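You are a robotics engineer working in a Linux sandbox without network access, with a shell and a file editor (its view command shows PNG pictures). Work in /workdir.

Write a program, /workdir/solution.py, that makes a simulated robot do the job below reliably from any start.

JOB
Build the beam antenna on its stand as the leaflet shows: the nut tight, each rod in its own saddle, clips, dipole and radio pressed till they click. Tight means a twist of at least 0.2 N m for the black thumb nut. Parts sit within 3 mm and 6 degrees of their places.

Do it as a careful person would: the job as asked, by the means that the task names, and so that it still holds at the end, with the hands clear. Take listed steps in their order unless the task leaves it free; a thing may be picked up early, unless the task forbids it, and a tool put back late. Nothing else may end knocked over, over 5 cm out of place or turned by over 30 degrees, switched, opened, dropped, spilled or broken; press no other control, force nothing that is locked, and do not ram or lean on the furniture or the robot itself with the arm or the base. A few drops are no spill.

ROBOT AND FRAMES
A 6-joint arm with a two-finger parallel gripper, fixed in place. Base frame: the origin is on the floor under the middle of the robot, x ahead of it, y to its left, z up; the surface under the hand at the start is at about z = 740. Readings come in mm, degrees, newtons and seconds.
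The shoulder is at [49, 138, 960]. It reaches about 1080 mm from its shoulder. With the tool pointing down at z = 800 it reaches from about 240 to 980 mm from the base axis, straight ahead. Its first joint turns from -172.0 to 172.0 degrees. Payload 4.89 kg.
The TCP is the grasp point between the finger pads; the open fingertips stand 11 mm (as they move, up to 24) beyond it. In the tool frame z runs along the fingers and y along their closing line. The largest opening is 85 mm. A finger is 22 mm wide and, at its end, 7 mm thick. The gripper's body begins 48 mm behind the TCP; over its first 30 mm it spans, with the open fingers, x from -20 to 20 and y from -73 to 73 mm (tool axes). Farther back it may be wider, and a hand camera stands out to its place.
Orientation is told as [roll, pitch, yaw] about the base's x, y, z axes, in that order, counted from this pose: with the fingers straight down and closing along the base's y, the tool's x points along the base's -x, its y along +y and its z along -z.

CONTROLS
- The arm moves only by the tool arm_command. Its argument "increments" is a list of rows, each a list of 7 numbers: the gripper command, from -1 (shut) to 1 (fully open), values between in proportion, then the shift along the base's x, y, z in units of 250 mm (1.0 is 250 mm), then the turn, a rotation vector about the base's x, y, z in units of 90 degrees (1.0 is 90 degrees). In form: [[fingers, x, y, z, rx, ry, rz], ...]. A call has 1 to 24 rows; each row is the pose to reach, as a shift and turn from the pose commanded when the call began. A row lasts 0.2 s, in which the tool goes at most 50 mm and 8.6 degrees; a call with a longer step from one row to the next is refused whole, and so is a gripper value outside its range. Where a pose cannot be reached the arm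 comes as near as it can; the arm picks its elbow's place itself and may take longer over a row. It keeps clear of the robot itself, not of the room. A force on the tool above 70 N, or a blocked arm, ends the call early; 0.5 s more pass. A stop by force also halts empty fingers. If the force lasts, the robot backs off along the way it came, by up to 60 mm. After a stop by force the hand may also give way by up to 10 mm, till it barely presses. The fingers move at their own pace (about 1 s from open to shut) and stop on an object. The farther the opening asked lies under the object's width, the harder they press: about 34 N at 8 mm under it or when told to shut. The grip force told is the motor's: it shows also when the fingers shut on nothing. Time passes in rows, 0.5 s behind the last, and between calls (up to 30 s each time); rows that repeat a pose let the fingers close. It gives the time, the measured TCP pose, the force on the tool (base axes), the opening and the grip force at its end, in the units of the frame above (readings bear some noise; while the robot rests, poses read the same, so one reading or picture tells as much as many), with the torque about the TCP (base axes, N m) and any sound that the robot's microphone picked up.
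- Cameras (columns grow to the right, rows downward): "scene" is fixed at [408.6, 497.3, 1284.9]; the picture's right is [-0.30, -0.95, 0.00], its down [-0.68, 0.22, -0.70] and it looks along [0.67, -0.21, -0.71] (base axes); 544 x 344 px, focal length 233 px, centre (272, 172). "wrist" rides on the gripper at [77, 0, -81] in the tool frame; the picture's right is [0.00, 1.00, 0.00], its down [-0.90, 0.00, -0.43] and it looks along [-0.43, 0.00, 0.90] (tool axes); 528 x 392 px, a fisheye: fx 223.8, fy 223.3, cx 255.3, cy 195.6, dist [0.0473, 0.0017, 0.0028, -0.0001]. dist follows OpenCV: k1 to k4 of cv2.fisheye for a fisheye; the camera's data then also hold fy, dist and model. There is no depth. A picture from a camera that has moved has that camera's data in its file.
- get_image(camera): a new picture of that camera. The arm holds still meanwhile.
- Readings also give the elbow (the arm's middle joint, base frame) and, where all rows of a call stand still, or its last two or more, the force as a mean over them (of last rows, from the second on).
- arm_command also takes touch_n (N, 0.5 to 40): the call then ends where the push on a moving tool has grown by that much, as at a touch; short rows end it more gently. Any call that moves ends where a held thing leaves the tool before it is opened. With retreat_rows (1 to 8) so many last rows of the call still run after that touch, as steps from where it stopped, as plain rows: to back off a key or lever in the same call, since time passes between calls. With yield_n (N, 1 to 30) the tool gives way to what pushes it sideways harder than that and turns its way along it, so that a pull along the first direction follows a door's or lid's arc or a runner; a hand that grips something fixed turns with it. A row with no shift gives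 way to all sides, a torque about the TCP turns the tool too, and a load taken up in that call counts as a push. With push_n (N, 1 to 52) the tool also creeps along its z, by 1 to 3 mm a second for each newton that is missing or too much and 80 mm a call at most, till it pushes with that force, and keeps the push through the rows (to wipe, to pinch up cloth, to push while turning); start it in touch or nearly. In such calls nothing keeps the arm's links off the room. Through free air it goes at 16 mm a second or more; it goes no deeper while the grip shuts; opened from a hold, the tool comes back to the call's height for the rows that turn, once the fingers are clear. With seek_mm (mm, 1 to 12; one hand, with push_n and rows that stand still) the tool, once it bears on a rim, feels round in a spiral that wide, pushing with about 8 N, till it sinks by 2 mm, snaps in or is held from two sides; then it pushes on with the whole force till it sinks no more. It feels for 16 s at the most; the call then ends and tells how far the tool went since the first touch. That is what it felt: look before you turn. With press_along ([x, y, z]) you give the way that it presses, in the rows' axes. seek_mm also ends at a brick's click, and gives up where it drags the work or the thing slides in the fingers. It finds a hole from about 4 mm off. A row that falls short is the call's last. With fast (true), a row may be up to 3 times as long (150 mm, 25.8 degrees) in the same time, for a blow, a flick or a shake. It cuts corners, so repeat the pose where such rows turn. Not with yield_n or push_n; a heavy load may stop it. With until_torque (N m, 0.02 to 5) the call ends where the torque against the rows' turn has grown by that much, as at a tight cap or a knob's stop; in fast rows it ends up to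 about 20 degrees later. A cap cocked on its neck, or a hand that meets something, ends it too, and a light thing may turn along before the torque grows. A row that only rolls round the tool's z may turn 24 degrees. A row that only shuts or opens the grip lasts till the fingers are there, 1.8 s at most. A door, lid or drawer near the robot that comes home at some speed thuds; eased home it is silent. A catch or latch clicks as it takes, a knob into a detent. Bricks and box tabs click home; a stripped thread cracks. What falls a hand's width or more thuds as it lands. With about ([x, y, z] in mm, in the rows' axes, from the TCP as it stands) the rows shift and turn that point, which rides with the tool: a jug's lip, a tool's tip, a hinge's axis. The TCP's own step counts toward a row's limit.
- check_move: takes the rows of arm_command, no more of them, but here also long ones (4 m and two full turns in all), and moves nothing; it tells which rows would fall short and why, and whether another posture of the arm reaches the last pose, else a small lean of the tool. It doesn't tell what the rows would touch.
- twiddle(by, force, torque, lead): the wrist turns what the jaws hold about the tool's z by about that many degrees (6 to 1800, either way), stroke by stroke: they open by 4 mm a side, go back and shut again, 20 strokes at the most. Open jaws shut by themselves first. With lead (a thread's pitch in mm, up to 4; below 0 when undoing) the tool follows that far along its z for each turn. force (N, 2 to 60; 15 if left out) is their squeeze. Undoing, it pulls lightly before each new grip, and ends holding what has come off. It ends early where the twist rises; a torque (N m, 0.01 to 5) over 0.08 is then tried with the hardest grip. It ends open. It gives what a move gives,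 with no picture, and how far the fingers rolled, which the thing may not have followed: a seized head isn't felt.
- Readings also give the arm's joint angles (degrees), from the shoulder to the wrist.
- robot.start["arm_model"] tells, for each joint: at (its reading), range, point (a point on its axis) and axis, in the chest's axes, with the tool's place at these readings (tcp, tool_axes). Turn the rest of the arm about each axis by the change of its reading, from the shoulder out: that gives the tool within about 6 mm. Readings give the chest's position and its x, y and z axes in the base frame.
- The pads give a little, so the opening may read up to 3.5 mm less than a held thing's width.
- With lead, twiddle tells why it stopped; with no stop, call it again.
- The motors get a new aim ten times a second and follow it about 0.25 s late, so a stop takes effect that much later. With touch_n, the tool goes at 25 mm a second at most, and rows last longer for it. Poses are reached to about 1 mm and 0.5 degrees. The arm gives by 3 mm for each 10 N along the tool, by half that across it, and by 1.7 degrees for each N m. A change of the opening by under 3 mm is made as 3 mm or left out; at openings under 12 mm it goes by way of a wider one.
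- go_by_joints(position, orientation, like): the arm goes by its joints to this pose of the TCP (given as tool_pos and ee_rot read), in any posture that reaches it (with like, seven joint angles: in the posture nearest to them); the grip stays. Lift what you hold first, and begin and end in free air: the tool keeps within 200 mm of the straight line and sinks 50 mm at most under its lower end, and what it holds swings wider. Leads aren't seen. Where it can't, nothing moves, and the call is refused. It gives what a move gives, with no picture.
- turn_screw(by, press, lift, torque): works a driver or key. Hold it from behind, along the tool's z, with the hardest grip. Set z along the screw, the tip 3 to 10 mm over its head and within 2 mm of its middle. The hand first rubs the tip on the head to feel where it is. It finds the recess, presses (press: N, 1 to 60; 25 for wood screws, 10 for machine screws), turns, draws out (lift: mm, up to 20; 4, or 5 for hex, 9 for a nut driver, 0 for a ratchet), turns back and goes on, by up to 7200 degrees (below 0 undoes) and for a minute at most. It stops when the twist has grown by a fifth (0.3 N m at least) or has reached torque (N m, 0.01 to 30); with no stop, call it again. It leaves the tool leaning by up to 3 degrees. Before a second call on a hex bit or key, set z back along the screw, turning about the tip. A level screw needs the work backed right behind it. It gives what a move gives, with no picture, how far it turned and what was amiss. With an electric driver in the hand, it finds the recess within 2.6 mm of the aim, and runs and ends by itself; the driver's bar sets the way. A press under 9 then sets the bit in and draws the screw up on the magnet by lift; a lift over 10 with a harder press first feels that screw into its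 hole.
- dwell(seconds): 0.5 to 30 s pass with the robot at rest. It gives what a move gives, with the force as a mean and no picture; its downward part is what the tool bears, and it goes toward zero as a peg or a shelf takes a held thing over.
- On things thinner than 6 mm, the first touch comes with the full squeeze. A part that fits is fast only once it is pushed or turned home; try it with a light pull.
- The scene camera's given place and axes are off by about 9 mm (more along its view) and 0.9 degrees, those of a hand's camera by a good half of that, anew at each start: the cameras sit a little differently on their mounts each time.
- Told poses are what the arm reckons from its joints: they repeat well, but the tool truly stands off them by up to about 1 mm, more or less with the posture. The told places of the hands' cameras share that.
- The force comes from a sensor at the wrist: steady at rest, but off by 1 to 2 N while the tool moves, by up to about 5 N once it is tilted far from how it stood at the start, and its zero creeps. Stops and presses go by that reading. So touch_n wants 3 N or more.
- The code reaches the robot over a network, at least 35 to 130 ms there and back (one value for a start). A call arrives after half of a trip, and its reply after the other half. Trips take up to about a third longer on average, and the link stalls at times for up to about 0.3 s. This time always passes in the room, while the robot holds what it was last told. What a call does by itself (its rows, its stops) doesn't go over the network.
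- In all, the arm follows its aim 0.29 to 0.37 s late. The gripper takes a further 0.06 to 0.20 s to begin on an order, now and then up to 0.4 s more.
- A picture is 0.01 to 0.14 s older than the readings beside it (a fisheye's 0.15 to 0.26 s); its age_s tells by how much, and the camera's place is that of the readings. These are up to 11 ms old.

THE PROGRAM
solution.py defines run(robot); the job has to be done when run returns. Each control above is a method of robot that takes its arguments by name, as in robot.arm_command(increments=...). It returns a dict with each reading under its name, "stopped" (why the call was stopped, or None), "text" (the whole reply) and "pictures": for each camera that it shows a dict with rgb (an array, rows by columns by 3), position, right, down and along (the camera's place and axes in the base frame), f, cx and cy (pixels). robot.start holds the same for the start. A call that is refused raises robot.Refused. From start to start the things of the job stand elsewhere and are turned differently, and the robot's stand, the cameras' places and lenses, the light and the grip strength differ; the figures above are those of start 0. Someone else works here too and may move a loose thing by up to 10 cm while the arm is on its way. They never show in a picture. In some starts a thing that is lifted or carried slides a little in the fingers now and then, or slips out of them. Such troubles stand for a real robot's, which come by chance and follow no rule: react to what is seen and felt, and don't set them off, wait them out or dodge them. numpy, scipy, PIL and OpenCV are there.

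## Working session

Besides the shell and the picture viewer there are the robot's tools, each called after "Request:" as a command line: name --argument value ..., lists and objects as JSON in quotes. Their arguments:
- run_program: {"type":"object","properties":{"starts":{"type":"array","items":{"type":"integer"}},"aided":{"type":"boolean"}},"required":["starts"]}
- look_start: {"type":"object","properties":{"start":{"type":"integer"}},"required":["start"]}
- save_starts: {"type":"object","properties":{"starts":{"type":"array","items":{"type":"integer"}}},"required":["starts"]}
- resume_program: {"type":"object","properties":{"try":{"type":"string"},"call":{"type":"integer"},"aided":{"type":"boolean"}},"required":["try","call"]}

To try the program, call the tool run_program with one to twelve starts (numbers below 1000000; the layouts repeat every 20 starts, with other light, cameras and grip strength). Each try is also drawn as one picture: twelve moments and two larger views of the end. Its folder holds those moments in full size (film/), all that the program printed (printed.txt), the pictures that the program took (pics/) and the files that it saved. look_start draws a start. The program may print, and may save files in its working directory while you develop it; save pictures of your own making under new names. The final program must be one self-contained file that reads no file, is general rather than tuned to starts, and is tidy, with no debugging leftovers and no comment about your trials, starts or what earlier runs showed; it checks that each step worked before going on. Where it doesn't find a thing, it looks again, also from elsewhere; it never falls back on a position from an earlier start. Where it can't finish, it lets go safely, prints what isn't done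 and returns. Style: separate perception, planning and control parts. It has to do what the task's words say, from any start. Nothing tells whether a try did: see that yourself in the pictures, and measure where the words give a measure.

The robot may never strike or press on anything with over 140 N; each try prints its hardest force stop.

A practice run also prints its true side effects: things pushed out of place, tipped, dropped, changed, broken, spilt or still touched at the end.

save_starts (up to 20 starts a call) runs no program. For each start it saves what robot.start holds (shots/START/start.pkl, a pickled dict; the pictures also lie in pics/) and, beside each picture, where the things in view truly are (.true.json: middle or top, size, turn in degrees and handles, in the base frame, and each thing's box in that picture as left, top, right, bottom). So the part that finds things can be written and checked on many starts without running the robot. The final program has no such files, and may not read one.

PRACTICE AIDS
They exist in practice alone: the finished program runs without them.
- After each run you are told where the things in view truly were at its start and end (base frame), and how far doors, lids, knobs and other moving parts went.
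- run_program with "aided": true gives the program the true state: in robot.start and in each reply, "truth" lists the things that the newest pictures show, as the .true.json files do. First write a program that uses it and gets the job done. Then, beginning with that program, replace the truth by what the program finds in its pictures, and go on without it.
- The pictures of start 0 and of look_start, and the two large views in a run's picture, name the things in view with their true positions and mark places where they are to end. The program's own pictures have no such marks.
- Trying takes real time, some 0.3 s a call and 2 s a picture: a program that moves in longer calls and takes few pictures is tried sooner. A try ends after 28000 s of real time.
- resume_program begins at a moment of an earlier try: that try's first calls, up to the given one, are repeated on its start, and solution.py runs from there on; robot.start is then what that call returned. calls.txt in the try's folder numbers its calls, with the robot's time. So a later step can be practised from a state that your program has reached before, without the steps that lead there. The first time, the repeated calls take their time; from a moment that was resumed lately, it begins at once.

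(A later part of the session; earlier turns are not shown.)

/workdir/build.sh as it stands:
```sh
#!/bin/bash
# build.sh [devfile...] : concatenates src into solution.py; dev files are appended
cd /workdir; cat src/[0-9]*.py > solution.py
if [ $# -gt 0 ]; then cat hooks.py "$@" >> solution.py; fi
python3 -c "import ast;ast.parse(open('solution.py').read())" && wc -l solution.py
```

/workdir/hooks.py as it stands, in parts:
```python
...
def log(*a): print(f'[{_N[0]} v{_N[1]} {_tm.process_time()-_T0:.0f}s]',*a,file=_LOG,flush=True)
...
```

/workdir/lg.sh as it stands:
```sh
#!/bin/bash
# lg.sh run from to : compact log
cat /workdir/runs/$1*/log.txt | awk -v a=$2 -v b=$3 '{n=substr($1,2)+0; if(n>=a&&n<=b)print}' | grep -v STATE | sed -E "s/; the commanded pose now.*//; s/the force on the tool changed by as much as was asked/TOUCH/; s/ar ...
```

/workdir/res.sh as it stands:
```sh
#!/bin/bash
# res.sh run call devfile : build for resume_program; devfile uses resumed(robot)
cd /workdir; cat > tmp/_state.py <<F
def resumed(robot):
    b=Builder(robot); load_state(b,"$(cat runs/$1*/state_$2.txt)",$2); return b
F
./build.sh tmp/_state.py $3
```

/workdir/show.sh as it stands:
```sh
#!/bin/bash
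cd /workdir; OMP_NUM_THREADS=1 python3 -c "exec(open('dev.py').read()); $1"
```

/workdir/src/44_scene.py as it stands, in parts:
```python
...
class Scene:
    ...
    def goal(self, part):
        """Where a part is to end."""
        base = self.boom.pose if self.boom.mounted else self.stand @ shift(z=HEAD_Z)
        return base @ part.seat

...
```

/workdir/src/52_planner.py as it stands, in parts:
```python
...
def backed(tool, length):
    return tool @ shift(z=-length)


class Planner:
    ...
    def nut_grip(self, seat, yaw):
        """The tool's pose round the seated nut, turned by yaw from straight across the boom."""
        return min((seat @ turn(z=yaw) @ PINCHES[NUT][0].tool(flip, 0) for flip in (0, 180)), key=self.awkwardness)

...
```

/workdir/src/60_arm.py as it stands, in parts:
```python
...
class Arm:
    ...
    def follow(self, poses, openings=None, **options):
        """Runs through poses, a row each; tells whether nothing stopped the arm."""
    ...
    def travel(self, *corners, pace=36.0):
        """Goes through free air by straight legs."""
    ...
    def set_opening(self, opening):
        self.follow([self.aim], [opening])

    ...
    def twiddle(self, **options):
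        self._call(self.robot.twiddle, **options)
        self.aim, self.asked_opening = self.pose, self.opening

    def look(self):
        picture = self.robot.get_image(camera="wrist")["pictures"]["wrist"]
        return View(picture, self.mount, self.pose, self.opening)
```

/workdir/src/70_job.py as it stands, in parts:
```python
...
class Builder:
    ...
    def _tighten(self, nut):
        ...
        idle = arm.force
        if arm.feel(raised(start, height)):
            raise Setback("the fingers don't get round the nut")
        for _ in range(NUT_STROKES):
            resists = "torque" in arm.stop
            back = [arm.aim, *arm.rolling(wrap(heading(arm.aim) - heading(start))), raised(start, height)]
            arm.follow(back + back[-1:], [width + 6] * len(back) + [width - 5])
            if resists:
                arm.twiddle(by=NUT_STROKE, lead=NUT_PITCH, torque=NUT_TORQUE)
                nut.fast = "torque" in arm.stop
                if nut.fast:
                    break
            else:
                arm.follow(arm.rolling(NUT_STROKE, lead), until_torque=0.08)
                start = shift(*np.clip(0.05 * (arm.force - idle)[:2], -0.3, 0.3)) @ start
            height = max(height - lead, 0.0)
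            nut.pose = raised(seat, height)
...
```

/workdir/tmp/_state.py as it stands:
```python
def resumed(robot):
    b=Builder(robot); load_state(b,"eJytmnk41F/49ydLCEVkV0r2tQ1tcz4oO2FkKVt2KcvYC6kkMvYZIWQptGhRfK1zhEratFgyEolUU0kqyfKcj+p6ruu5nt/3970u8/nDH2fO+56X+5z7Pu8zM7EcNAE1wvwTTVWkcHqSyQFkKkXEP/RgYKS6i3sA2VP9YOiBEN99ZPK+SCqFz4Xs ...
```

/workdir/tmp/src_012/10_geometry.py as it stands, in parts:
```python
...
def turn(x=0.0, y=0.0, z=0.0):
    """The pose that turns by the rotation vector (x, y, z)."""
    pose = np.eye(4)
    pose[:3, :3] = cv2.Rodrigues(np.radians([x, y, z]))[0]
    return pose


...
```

Request:
resume_program --try "012_start0" --call 340 --aided true

```text
start 0: the program ran to its end; ended at 798 s after 59 calls; force stops 0; side effects: none; picture: runs/013_start0/film.png
truly, at the start (base frame, mm): antenna boom middle [811.0, 306.0, 755.0], turned -81.0 degrees; red antenna rod middle [634.0, 73.0, 759.0], turned -52.0 degrees; yellow antenna rod middle [568.0, 158.0, 759.0], turned -52.0 degrees; green antenna rod middle [656.0, 44.0, 759.0], turned -52.0 degrees; blue antenna rod middle [590.0, 130.0, 759.0], turned -52.0 degrees; purple antenna rod middle [612.0, 101.0, 759.0], turned -52.0 degrees; black thumb nut middle [591.0, 401.0, 747.0], turned -23.0 degrees; orange rod clip middle [636.0, 565.0, 747.0], turned -112.0 degrees; orange rod clip middle [568.0, 477.0, 747.0], turned -70.0 degrees; orange rod clip middle [549.0, 534.0, 747.0], turned -68.0 degrees; orange rod clip middle [511.0, 463.0, 747.0], turned -73.0 degrees; orange rod clip middle [513.0, 277.0, 747.0], turned -92.0 degrees; white dipole block middle [676.0, 293.0, 750.0], turned 73.0 degrees; teal link radio middle [923.0, 115.0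, 773.0], turned -123.0 degrees; rod rest middle [612.0, 101.0, 750.0], turned -52.0 degrees
truly, at the end (base frame, mm): antenna boom middle [670.0, 390.0, 809.0], turned -90.0 degrees; red antenna rod middle [671.0, 540.0, 814.0], turned -90.0 degrees; yellow antenna rod middle [670.0, 430.0, 814.0], turned -90.0 degrees; green antenna rod middle [670.0, 348.0, 814.0], turned -90.0 degrees; blue antenna rod middle [670.0, 294.0, 814.0], turned -90.0 degrees; purple antenna rod middle [670.0, 240.0, 814.0], turned -90.0 degrees; black thumb nut middle [670.0, 390.0, 816.0], turned -149.0 degrees; orange rod clip middle [670.0, 348.0, 825.0], turned -90.0 degrees; orange rod clip middle [669.0, 240.0, 825.0], turned -90.0 degrees; orange rod clip middle [670.0, 294.0, 825.0], turned -90.0 degrees; orange rod clip middle [670.0, 430.0, 825.0], turned -90.0 degrees; orange rod clip middle [671.0, 540.0, 825.0], turned -90.0 degrees; white dipole block middle [671.0, 485.0, 822.0], turned 90.0 degrees; teal link radio middle [671.0, 485.0, 849.0], turned -93.0 degrees; rod rest middle [612.0, 101.0, 750.0], turned -52.0 degrees; leaflet middle [1007.0, 379.0, 873.0], turned -85.0 degrees
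The antenna is built.
```

```bash
cd /workdir && ./lg.sh 013_start0 340 999 230
```

```text
[340 v0] MOUNT radio [922.93 114.17 757.22 0. 0. ]
[340 v0] way (0, 0, 30) 0 open 36.0 back 50.0 [922.93 114.17 801.13 0. 0. ] > [670.59 484.3 875.9 29.76 0. ]
[341 v0] 1 [668.6 485.3 884.1 -0.41 1.73] F [0.7 -0.1 0.1] T [0.04 0.1 -0.02] w 36.4 t 663.8
[342 v0] 17 [922.7 113.9 850.9 -0.1 0.3] F [0.6 0.6 0.5] T [-0.06 0.09 0.01] w 36.4 t 668.0
[343 v1] refit True [923.22 114.31 757.25 0. 0. ] was [922.93 114.17 757.22 0. 0. ] 0.91/97
[344 v1] 14 {touch_n: 5.0} [923. 114.7 801.2 -0.1 0.4] F [0.9 0.7 0.4] T [-0.09 0.12 -0.01] w 36.4 t 671.6
[345 v1] 1 [922.8 114.7 800.9 -0.1 0.4] F [1. 0.5 1. ] T [-0.08 0.14 0. ] w 20.0 t 673.1
[346 v1] 5 {touch_n: 12} [923.2 114.8 816.8 -0.1 0.4] F [-0.5 0.2 -0.2] T [-0.01 -0.07 -0.01] w 20.0 t 674.8
[347 v1] 19 [669.3 483.9 896.8 29.5 0.5] F [0.1 0.4 0.4] T [-0.04 0.01 0.01] w 20.0 t 679.4
[348 v2] held [0.22 -0.23 -0.09 -0.04 -0.11 -0. ] 0.77/89
[348 v2] sighted [0.21 0.45 -0.21] 0.05 0.99/96
[349 v2] 4 [670.1 484.7 887.6 30. 0.42] F [1. 1. 1.1] T [-0.14 0.13 0.01] w 20.0 t 681.2
[350 v2] 8 {touch_n: 4} [670.2 484.8 877.9 30. 0.42] F [0.2 0.5 0.3] T [-0.07 0.02 0.01] w 20.0 t 683.3 stopped in row 7: TOUCH
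[350 v2] gap 2.38
[350 v2] gap 2.38
[350 v2] gap 2.17
[351 v2] 8 {push_n: 18} [670.6 485. 876.5 30. 0.22] F [-3. -1.7 19.2] T [-0.13 0.28 0. ] w 20.0 t 685.6 heard: snap
[352 v2] 5 {push_n: 1.5} [670.6 484.9 876.5 30. 0.28] F [0.8 0.6 0.5] T [-0.03 0.08 0. ] w 20.0 t 687.2
[353 v2] 1 [670.7 484.9 876.5 30. 0.28] F [0.7 0.7 0.4] T [-0.09 0.09 0.01] w 27.6 t 688.9
[354 v2] 6 [670.1 484.9 926.3 30. 0.28] F [0.6 0.9 -0.4] T [-0.11 0.08 -0.02] w 27.6 t 690.7
[355 v3] seated radio True [1.09 0.15 0.05 -0. 0. 0. ] 0.87/98
[356 v3] 9 [620.9 484.5 940. -0. 0.32] F [0.3 0.1 -0.2] T [-0.01 0.04 -0.01] w 27.6 t 693.4
[358 v4] 9 [619.8 293.8 939.5 -0.1 0.32] F [0.7 1.1 0.6] T [-0.14 0.09 0. ] w 27.6 t 696.0
[359 v5] seated nut True [-0.41 -0.03 -0.18 0. 0. 0. ] 0.98/88
[359 v5] seated red rod True [-0.38 0.55 0.63 0. 0. -0.02] 0.99/148
[359 v5] seated yellow rod True [0.11 0.19 0.39 -0. 0. 0.1 ] 1.00/144
[359 v5] seated green rod True [-0.23 -0.57 0.04 -0. 0. 0.32] 0.98/136
[359 v5] seated blue rod True [-0.01 -0.38 -0. -0. 0. 0.48] 0.94/195
[359 v5] seated purple rod True [-0.11 -0.64 -0.29 0. 0. -0.37] 0.91/123
[359 v5] seated clip True [-0.39 0.55 -0.05 -0. -0. 0.37] 0.89/36
[359 v5] seated clip True [-0.34 0.24 -0.36 0. -0. 0.1 ] 0.92/40
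[359 v5] seated clip True [0.09 0.53 -0.3 0. -0. -0.47] 0.98/41
[359 v5] seated clip True [0.13 0.17 -0.51 -0. -0. 0.9 ] 1.00/54
[359 v5] seated clip True [-0.5 0.29 -0.4 -0. -0. 0.2 ] 0.97/32
[359 v5] seated dipole True [-0.02 0.48 1.55 0. 0. -0.03] 0.89/273
[359 v5] seated radio True [0.08 0.31 1.6 0. -0. 0. ] 0.78/178
[360 v5] 6 [619.3 293.9 1049.8 -0. 0.32] F [0.9 -0.3 -0.3] T [0.06 0.12 0. ] w 27.6 t 699.6
[360 v5] ---- push test
[360 v5] PUSH_HOME clip [670.99 539.66 818.89 89.77 0. ]
[361 v5] 1 [619.3 293.9 1049.7 -0. 0.32] F [0.5 -0.1 -0.3] T [0.03 0.07 0. ] w 0.0 t 701.2
[362 v5] 16 [671.3 539.6 868.5 -0.6 0.14] F [0.7 0.6 0.4] T [-0.07 0.08 0. ] w 0.0 t 705.1
[363 v5] 8 {touch_n: 4} [670.9 539.3 854.7 -0.6 0.14] F [0.6 0.1 1. ] T [0. 0.08 0. ] w 0.0 t 707.6 stopped in row 8: TOUCH
[364 v5] 8 {push_n: 25} [670.9 539.3 854.4 -0.5 0.22] F [-4.2 -3.2 24.6] T [-0.1 0.26 0. ] w 0.0 t 709.9
[365 v5] 8 {push_n: 36} [670.9 539.2 854.3 -0.5 0.36] F [-6.5 -4.7 35.4] T [-0.13 0.32 0. ] w 0.0 t 712.2
[366 v5] 8 {push_n: 46} [670.9 539.2 854.2 -0.6 0.42] F [-8.5 -6.1 46.1] T [-0.19 0.39 0. ] w 0.0 t 714.5
[367 v5] 5 {push_n: 1.5} [671. 539.3 854.7 -0.6 0.14] F [0.9 0.3 1.2] T [-0.02 0.1 0.01] w 0.0 t 716.1
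[368 v5] 5 [671.3 539. 885.3 -0.1 0.41] F [0.8 0.5 -0.5] T [-0.07 0.11 -0.02] w 0.0 t 717.8
[369 v5] 1 [671.3 539. 885.2 -0.1 0.41] F [0.9 0.1 -0.3] T [-0.01 0.12 -0.02] w 42.4 t 719.2
[370 v6] seated clip True [-0.15 0.61 -0.13 -0. 0. 0.03] 0.88/47
[370 v6] PUSH_HOME dipole [670.79 484.6 811.96 89.74 0. ]
[370 v6] SETBACK the dipole cant be pressed
[370 v6] PUSH_HOME radio [670.59 484.3 831.99 29.76 0. ]
[371 v6] 1 [671.3 539. 885.2 -0.1 0.41] F [0.7 0.3 -0.6] T [-0.04 0.09 -0.02] w 0.0 t 721.3
[372 v6] 6 [670.5 484.2 913.6 -0.1 0.41] F [0.4 0.4 -0.3] T [-0.05 0.05 0. ] w 0.0 t 723.2
[373 v6] 9 {touch_n: 4} [670.4 484.2 897.7 -0.1 0.1] F [0.6 -0.5 3.1] T [0.01 0.16 0. ] w 0.0 t 725.6
[374 v6] 5 [670.2 484.1 928.4 -0.1 0.1] F [0.3 0.8 0.2] T [-0.09 0.02 -0.01] w 0.0 t 727.3
[375 v6] 1 [670.2 484.1 928.4 -0.1 0.1] F [0.4 0.7 0.1] T [-0.08 0.04 -0.01] w 42.9 t 728.8
[376 v7] seated radio True [0.86 -0.08 0.04 0. -0. 0. ] 0.77/96
[376 v7] ---- nut test
[377 v7] 1 [670.2 484.1 928.4 -0.1 0.1] F [0.2 0.9 0.3] T [-0.11 0.02 -0.01] w 34.1 t 730.0
[378 v7] 18 [669.7 389.9 863.3 90. 0.1] F [0.2 0.4 -0.1] T [-0.03 0.03 0. ] w 34.1 t 734.3
[379 v7] 7 {touch_n: 5.0} [670.2 389.6 838.3 90. 0.1] F [1. 0.4 1.3] T [-0.06 0.13 0. ] w 34.1 t 736.4
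[380 v7] 1 [669.9 389.6 838.4 90. 0.1] F [2.2 1.3 0.5] T [-0.1 0.35 0.01] w 28.1 t 737.6
[381 v7] 3 [669.9 389.6 838.4 90.7 0.14] F [-0.3 0.3 1.9] T [-0.15 0.22 -0.15] w 28.1 t 738.9
[382 v7] 3 [669.9 389.6 838.3 91.4 0.14] F [-0.8 0.2 1.4] T [-0.09 -0.01 -0.17] w 28.1 t 740.2
[383 v7] 3 [669.9 389.6 838.3 92.4 0.1] F [-1.4 -0.4 2.3] T [-0.05 0.05 -0.16] w 28.1 t 741.4
[384 v7] 3 [669.9 389.6 838.3 93.7 0.1] F [-0.5 0. 1.1] T [-0.07 0.16 -0.17] w 28.1 t 742.7
[385 v7] 3 [669.9 389.5 838.3 94.5 0.2] F [2.2 0.8 -0.2] T [-0.04 0.24 -0.14] w 28.1 t 744.0
[386 v7] 3 [669.9 389.5 838.3 95.4 0.2] F [1.1 1.1 -0.7] T [-0.07 0.19 -0.15] w 27.6 t 745.2
[387 v7] 3 [669.9 389.5 838.3 96.6 0.2] F [2.4 1.4 -0.1] T [-0.12 0.29 -0.14] w 27.6 t 746.5
[388 v7] 3 [669.9 389.5 838.3 97.7 0.2] F [2.5 1.6 -0.5] T [-0.15 0.27 -0.14] w 27.6 t 747.8
[389 v7] 1 [669.9 389.6 838.2 97.7 0.1] F [1.2 1.1 -0.5] T [-0.16 0.17 0.01] w 33.5 t 748.8
[390 v7] 4 [669.9 389.6 838.3 109.7 0.1] F [1.1 0.8 0.2] T [-0.1 0.14 0. ] w 33.5 t 750.3
[391 v7] twiddle 0 {by: 40, lead: 1.0, torque: 0.35} [670. 389.6 838.5 106.4 0.2] F [0.8 -0.1 0.6] T [0.02 0.09 0.01] w 39.3 t 762.6 fingers rolled: 0.0 strokes: 2 stopped: the twist at the wrist rose to the torque asked for
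[391 v7] STOP the twist at the wrist rose to the torque asked for
[392 v7] 3 [670. 389.7 838.5 109.4 0.2] F [0. -0.4 0.4] T [0.05 -0.02 0.01] w 39.3 t 763.9
[393 v7] twiddle 0 {by: 40, lead: 1.0, torque: 0.6} [669.9 390. 838.6 97. 0.2] F [0.9 0.9 0.7] T [-0.12 0.12 0. ] w 40.3 t 776.8 fingers rolled: 8.0 strokes: 2 stopped: the twist at the wrist rose to the torque asked for
[393 v7] STOP the twist at the wrist rose to the torque asked for
[394 v7] 4 [670.7 388.7 838.9 109.7 0.2] F [0.8 0.6 0.3] T [-0.07 0.1 0. ] w 40.3 t 778.2
[395 v7] twiddle 0 {by: 40, lead: 1.0, torque: 0.9} [669.9 389.9 838.7 69.8 0.2] F [0.8 -0.2 -0.2] T [0.04 0.1 0. ] w 40.8 t 785.1 fingers rolled: 40.0 strokes: 1
[395 v7] STOP 
[396 v7] 8 [670.2 388.7 838.2 109.8 0.45] F [0.6 0.3 0.8] T [-0.05 0.08 -0.01] w 40.8 t 787.4
[397 v7] twiddle 0 {by: 40, lead: 1.0, torque: 1.3} [669.3 388.7 838. 69.5 0.14] F [1.2 0.9 -0.3] T [-0.12 0.17 0. ] w 40.8 t 794.0 fingers rolled: 40.0 strokes: 1
[397 v7] STOP 
[398 v7] 8 [670.5 389. 838.9 110. 0.22] F [0.5 0.4 0.3] T [-0.06 0.07 -0.01] w 40.8 t 796.3
[399 v7] 4 [670.5 389.1 898.6 110. 0.32] F [0.8 -0.1 0.2] T [0.02 0.12 0. ] w 40.8 t 797.7
```

```bash
cd /workdir && ./show.sh "
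for run,ns in (('012_start0',(17,18,30,50)),('013_start0',(3,5,7))):
  for n in ns:
    print(run,n,[(t['centre'],t['yaw']) for t in LV(run,n).truth if 'nut' in t['name']])
"; cat > tmp/e1.py <<'E'
def run(robot):
    b=resumed(robot); arm=b.arm; arm.aim=arm.pose
    def yaw(tag):
        arm.look(); log(tag,[(t['centre'],t['yaw']) for t in arm.robot.img['truth'] if 'nut' in t['name']])
    seat=b.scene.goal(b.scene.parts[1]); start=b.planner.nut_grip(seat,38)
    yaw('after strokes')
    arm.set_opening(34); arm.travel(start)
    for tq in (.12,.2,.28,.35,.45,.55):
        arm.twiddle(by=60,lead=1.0,torque=tq); yaw(f'tq {tq}'); arm.travel(start)
    arm.travel(start@turn(z=38)); arm.set_opening(18)
    for k in range(6):
        arm.follow([arm.aim@turn(z=-3.0)]*3); yaw('undo')
    for k in range(10):
        arm.follow([arm.aim@turn(z=3.0)]*3); yaw('redo')
    arm.set_opening(34)
    for tq in (.15,.25,.35,.5):
        arm.travel(start@turn(z=60)); arm.twiddle(by=-20,lead=-1.0,torque=tq); yaw(f'undo tq {tq}')
    arm.travel(backed(arm.aim,60))
E
./res.sh 012_start0 130 tmp/e1.py
```

```text
012_start0 17 [([670.0, 390.0, 837.0], -106.0)]
012_start0 18 [([670.0, 390.0, 816.0], -137.0)]
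012_start0 30 [([670.0, 390.0, 816.0], -137.0)]
012_start0 50 [([670.0, 390.0, 816.0], -137.0)]
013_start0 3 [([670.0, 390.0, 816.0], -137.0)]
013_start0 5 [([670.0, 390.0, 816.0], -137.0)]
013_start0 7 [([670.0, 390.0, 816.0], -137.0)]
1759 solution.py
```

Request:
resume_program --try "012_start0" --call 130 --aided true

```text
start 0: the program ran to its end; ended at 463 s after 69 calls; force stops 0; side effects: none; picture: runs/014_start0/film.png
truly, at the start (base frame, mm): antenna boom middle [811.0, 306.0, 755.0], turned -81.0 degrees; red antenna rod middle [634.0, 73.0, 759.0], turned -52.0 degrees; yellow antenna rod middle [568.0, 158.0, 759.0], turned -52.0 degrees; green antenna rod middle [656.0, 44.0, 759.0], turned -52.0 degrees; blue antenna rod middle [590.0, 130.0, 759.0], turned -52.0 degrees; purple antenna rod middle [612.0, 101.0, 759.0], turned -52.0 degrees; black thumb nut middle [591.0, 401.0, 747.0], turned -23.0 degrees; orange rod clip middle [636.0, 565.0, 747.0], turned -112.0 degrees; orange rod clip middle [568.0, 477.0, 747.0], turned -70.0 degrees; orange rod clip middle [549.0, 534.0, 747.0], turned -68.0 degrees; orange rod clip middle [511.0, 463.0, 747.0], turned -73.0 degrees; orange rod clip middle [513.0, 277.0, 747.0], turned -92.0 degrees; white dipole block middle [676.0, 293.0, 750.0], turned 73.0 degrees; teal link radio middle [923.0, 115.0, 773.0], turned -123.0 degrees; rod rest middle [612.0, 101.0, 750.0], turned -52.0 degrees
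truly, at the end (base frame, mm): antenna boom middle [670.0, 390.0, 809.0], turned -90.0 degrees; red antenna rod middle [634.0, 73.0, 759.0], turned -52.0 degrees; yellow antenna rod middle [568.0, 158.0, 759.0], turned -52.0 degrees; green antenna rod middle [656.0, 44.0, 759.0], turned -52.0 degrees; blue antenna rod middle [590.0, 130.0, 759.0], turned -52.0 degrees; purple antenna rod middle [612.0, 101.0, 759.0], turned -52.0 degrees; black thumb nut middle [670.0, 390.0, 816.0], turned -147.0 degrees; orange rod clip middle [530.0, 377.0, 747.0], turned -112.0 degrees; orange rod clip middle [568.0, 477.0, 747.0], turned -70.0 degrees; orange rod clip middle [549.0, 534.0, 747.0], turned -68.0 degrees; orange rod clip middle [511.0, 463.0, 747.0], turned -73.0 degrees; orange rod clip middle [513.0, 277.0, 747.0], turned -92.0 degrees; white dipole block middle [770.0, 121.0, 750.0], turned 28.0 degrees; rod rest middle [612.0, 101.0, 750.0], turned -52.0 degrees; leaflet middle [1007.0, 379.0, 873.0], turned -85.0 degrees; plug stand middle [923.0, 115.0, 748.0], turned -123.0 degrees
```

```bash
cd /workdir && ./lg.sh 014_start0 0 999 230 | sed -E 's/F \[[^]]*\]//; s/stopped: the twist.*/TQ/' | grep -v "\] [0-9]* \[.*w \(3[0-9]\|4[0-9]\)"
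```

```text
[131 v1] after strokes [([670.0, 390.0, 816.0], -113.0)]
[134 v1] twiddle 0 {by: 60, lead: 1.0, torque: 0.12} [670.6 389.4 838.9 -52.7 0.1]  T [-0.15 0.18 -0.01] w 40.0 t 308.4 fingers rolled: 1.0 strokes: 2 TQ
[135 v2] tq 0.12 [([670.0, 390.0, 816.0], -120.0)]
[137 v2] twiddle 0 {by: 60, lead: 1.0, torque: 0.2} [670.5 389.4 838.2 -54. 0.1]  T [-0.19 0.1 0.02] w 39.3 t 322.2 fingers rolled: 1.0 strokes: 2 TQ
[138 v3] tq 0.2 [([670.0, 390.0, 816.0], -122.0)]
[140 v3] twiddle 0 {by: 60, lead: 1.0, torque: 0.28} [670.3 389.5 838.4 -58.4 0.1]  T [-0.01 0.14 0.01] w 39.3 t 335.9 fingers rolled: 1.0 strokes: 2 TQ
[141 v4] tq 0.28 [([670.0, 390.0, 816.0], -126.0)]
[143 v4] twiddle 0 {by: 60, lead: 1.0, torque: 0.35} [670.2 389.7 838.6 -63.5 0.14]  T [-0.09 0.09 0.01] w 40.0 t 349.8 fingers rolled: 9.0 strokes: 2 TQ
[144 v5] tq 0.35 [([670.0, 390.0, 816.0], -132.0)]
[146 v5] twiddle 0 {by: 60, lead: 1.0, torque: 0.45} [669.9 389.9 838.7 -72.2 0.22]  T [-0.14 0.04 0.01] w 41.1 t 363.9 fingers rolled: 10.0 strokes: 2 TQ
[147 v6] tq 0.45 [([670.0, 390.0, 816.0], -141.0)]
[149 v6] twiddle 0 {by: 60, lead: 1.0, torque: 0.55} [670.2 389.5 839. -80.4 0.28]  T [-0.03 -0.02 0.01] w 42.1 t 379.6 fingers rolled: 20.0 strokes: 2 TQ
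[150 v7] tq 0.55 [([670.0, 390.0, 816.0], -148.0)]
[153 v7] 1 [670. 389.6 838.1 -90.4 0.14]  T [-0.07 -0.11 0. ] w 27.3 t 385.5
[154 v7] 3 [670.1 389.6 838.1 -87.2 0.14]  T [-0.2 0.01 0.04] w 26.8 t 387.4
[155 v8] undo [([670.0, 390.0, 816.0], -148.0)]
[156 v8] 3 [670.1 389.6 838.1 -84.3 0.14]  T [0.02 0.01 0.02] w 26.5 t 388.7
[157 v9] undo [([670.0, 390.0, 816.0], -148.0)]
[158 v9] 3 [670.1 389.6 838.1 -81.5 0.14]  T [-0.03 -0.15 -0.09] w 26.0 t 390.1
[159 v10] undo [([670.0, 390.0, 816.0], -148.0)]
[160 v10] 3 [670.1 389.8 838.1 -78.8 0.2]  T [-0.07 0.06 -0.35] w 26.0 t 391.5
[161 v11] undo [([670.0, 390.0, 816.0], -147.0)]
[162 v11] 3 [670.1 390. 838. -76.2 0.22]  T [-0.22 0.29 -0.39] w 26.5 t 392.9
[163 v12] undo [([670.0, 390.0, 816.0], -146.0)]
[164 v12] 3 [670.1 390. 838. -73.2 0.22]  T [-0.13 0.21 -0.44] w 26.5 t 394.2
[165 v13] undo [([670.0, 390.0, 816.0], -143.0)]
[166 v13] 3 [670.1 389.8 838. -74.8 0.2]  T [-0.01 -0.03 0.21] w 26.0 t 395.6
[167 v14] redo [([670.0, 390.0, 816.0], -143.0)]
[168 v14] 3 [670. 390. 838. -77.5 0.2]  T [-0.11 -0.13 0.42] w 26.0 t 397.0
[169 v15] redo [([670.0, 390.0, 816.0], -144.0)]
[170 v15] 3 [670. 390.1 838. -80.5 0.2]  T [0. 0.08 0.55] w 26.5 t 398.4
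[171 v16] redo [([670.0, 390.0, 816.0], -145.0)]
[172 v16] 3 [670. 390.1 837.9 -83.3 0.2]  T [0.04 0.26 0.43] w 26.8 t 399.7
[173 v17] redo [([670.0, 390.0, 816.0], -146.0)]
[174 v17] 3 [670. 390.2 838. -86.4 0.1]  T [-0.15 -0.06 0.47] w 27.3 t 401.1
[175 v18] redo [([670.0, 390.0, 816.0], -146.0)]
[176 v18] 3 [670. 390.1 837.9 -89.5 0.1]  T [-0.12 -0.05 0.5 ] w 27.3 t 402.5
[177 v19] redo [([670.0, 390.0, 816.0], -147.0)]
[178 v19] 3 [670.1 390.3 838. -92.8 0.1]  T [0.01 0.23 0.23] w 27.6 t 404.7
[179 v20] redo [([670.0, 390.0, 816.0], -147.0)]
[180 v20] 3 [670. 389.7 838. -95.5 0.1]  T [0.03 0.02 0.34] w 27.6 t 406.1
[181 v21] redo [([670.0, 390.0, 816.0], -147.0)]
[182 v21] 3 [670. 389.8 838.1 -98.7 0.14]  T [-0.03 0.09 0.36] w 28.1 t 407.4
[183 v22] redo [([670.0, 390.0, 816.0], -147.0)]
[184 v22] 3 [670.1 389.9 838.1 -101.9 0.14]  T [-0.11 -0.1 0.34] w 28.1 t 408.8
[185 v23] redo [([670.0, 390.0, 816.0], -148.0)]
[188 v23] twiddle 0 {by: -20, lead: -1.0, torque: 0.15} [670.1 390.1 838.2 -112.7 0.14]  T [-0.15 0. 0.01] w 41.6 t 425.5 fingers rolled: 0.0 strokes: 2 TQ
[189 v24] undo tq 0.15 [([670.0, 390.0, 816.0], -147.0)]
[191 v24] twiddle 0 {by: -20, lead: -1.0, torque: 0.25} [670.2 390.3 838.3 -112.6 0.22]  T [-0.08 0.04 0. ] w 41.6 t 439.5 fingers rolled: 0.0 strokes: 2 TQ
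[192 v25] undo tq 0.25 [([670.0, 390.0, 816.0], -147.0)]
[194 v25] twiddle 0 {by: -20, lead: -1.0, torque: 0.35} [670.1 390.6 838.7 -111.5 0.22]  T [-0.14 0. 0. ] w 41.6 t 453.3 fingers rolled: 0.0 strokes: 2 TQ
[195 v26] undo tq 0.35 [([670.0, 390.0, 816.0], -147.0)]
[197 v26] twiddle 0 {by: -20, lead: -1.0, torque: 0.5} [669.9 389.5 838.3 -92.1 0.22]  T [-0.1 0.01 0.01] w 41.6 t 461.0 fingers rolled: -20.0 strokes: 1
[198 v27] undo tq 0.5 [([670.0, 390.0, 816.0], -147.0)]
```

```bash
cd /workdir && sed -i 's/arm.twiddle(by=NUT_STROKE, lead=NUT_PITCH, torque=NUT_TORQUE)/arm.twiddle(by=NUT_STROKE, lead=NUT_PITCH, force=25, torque=NUT_TORQUE)/' src/70_job.py && ./build.sh tmp/none.py
```

```text
1740 solution.py
```

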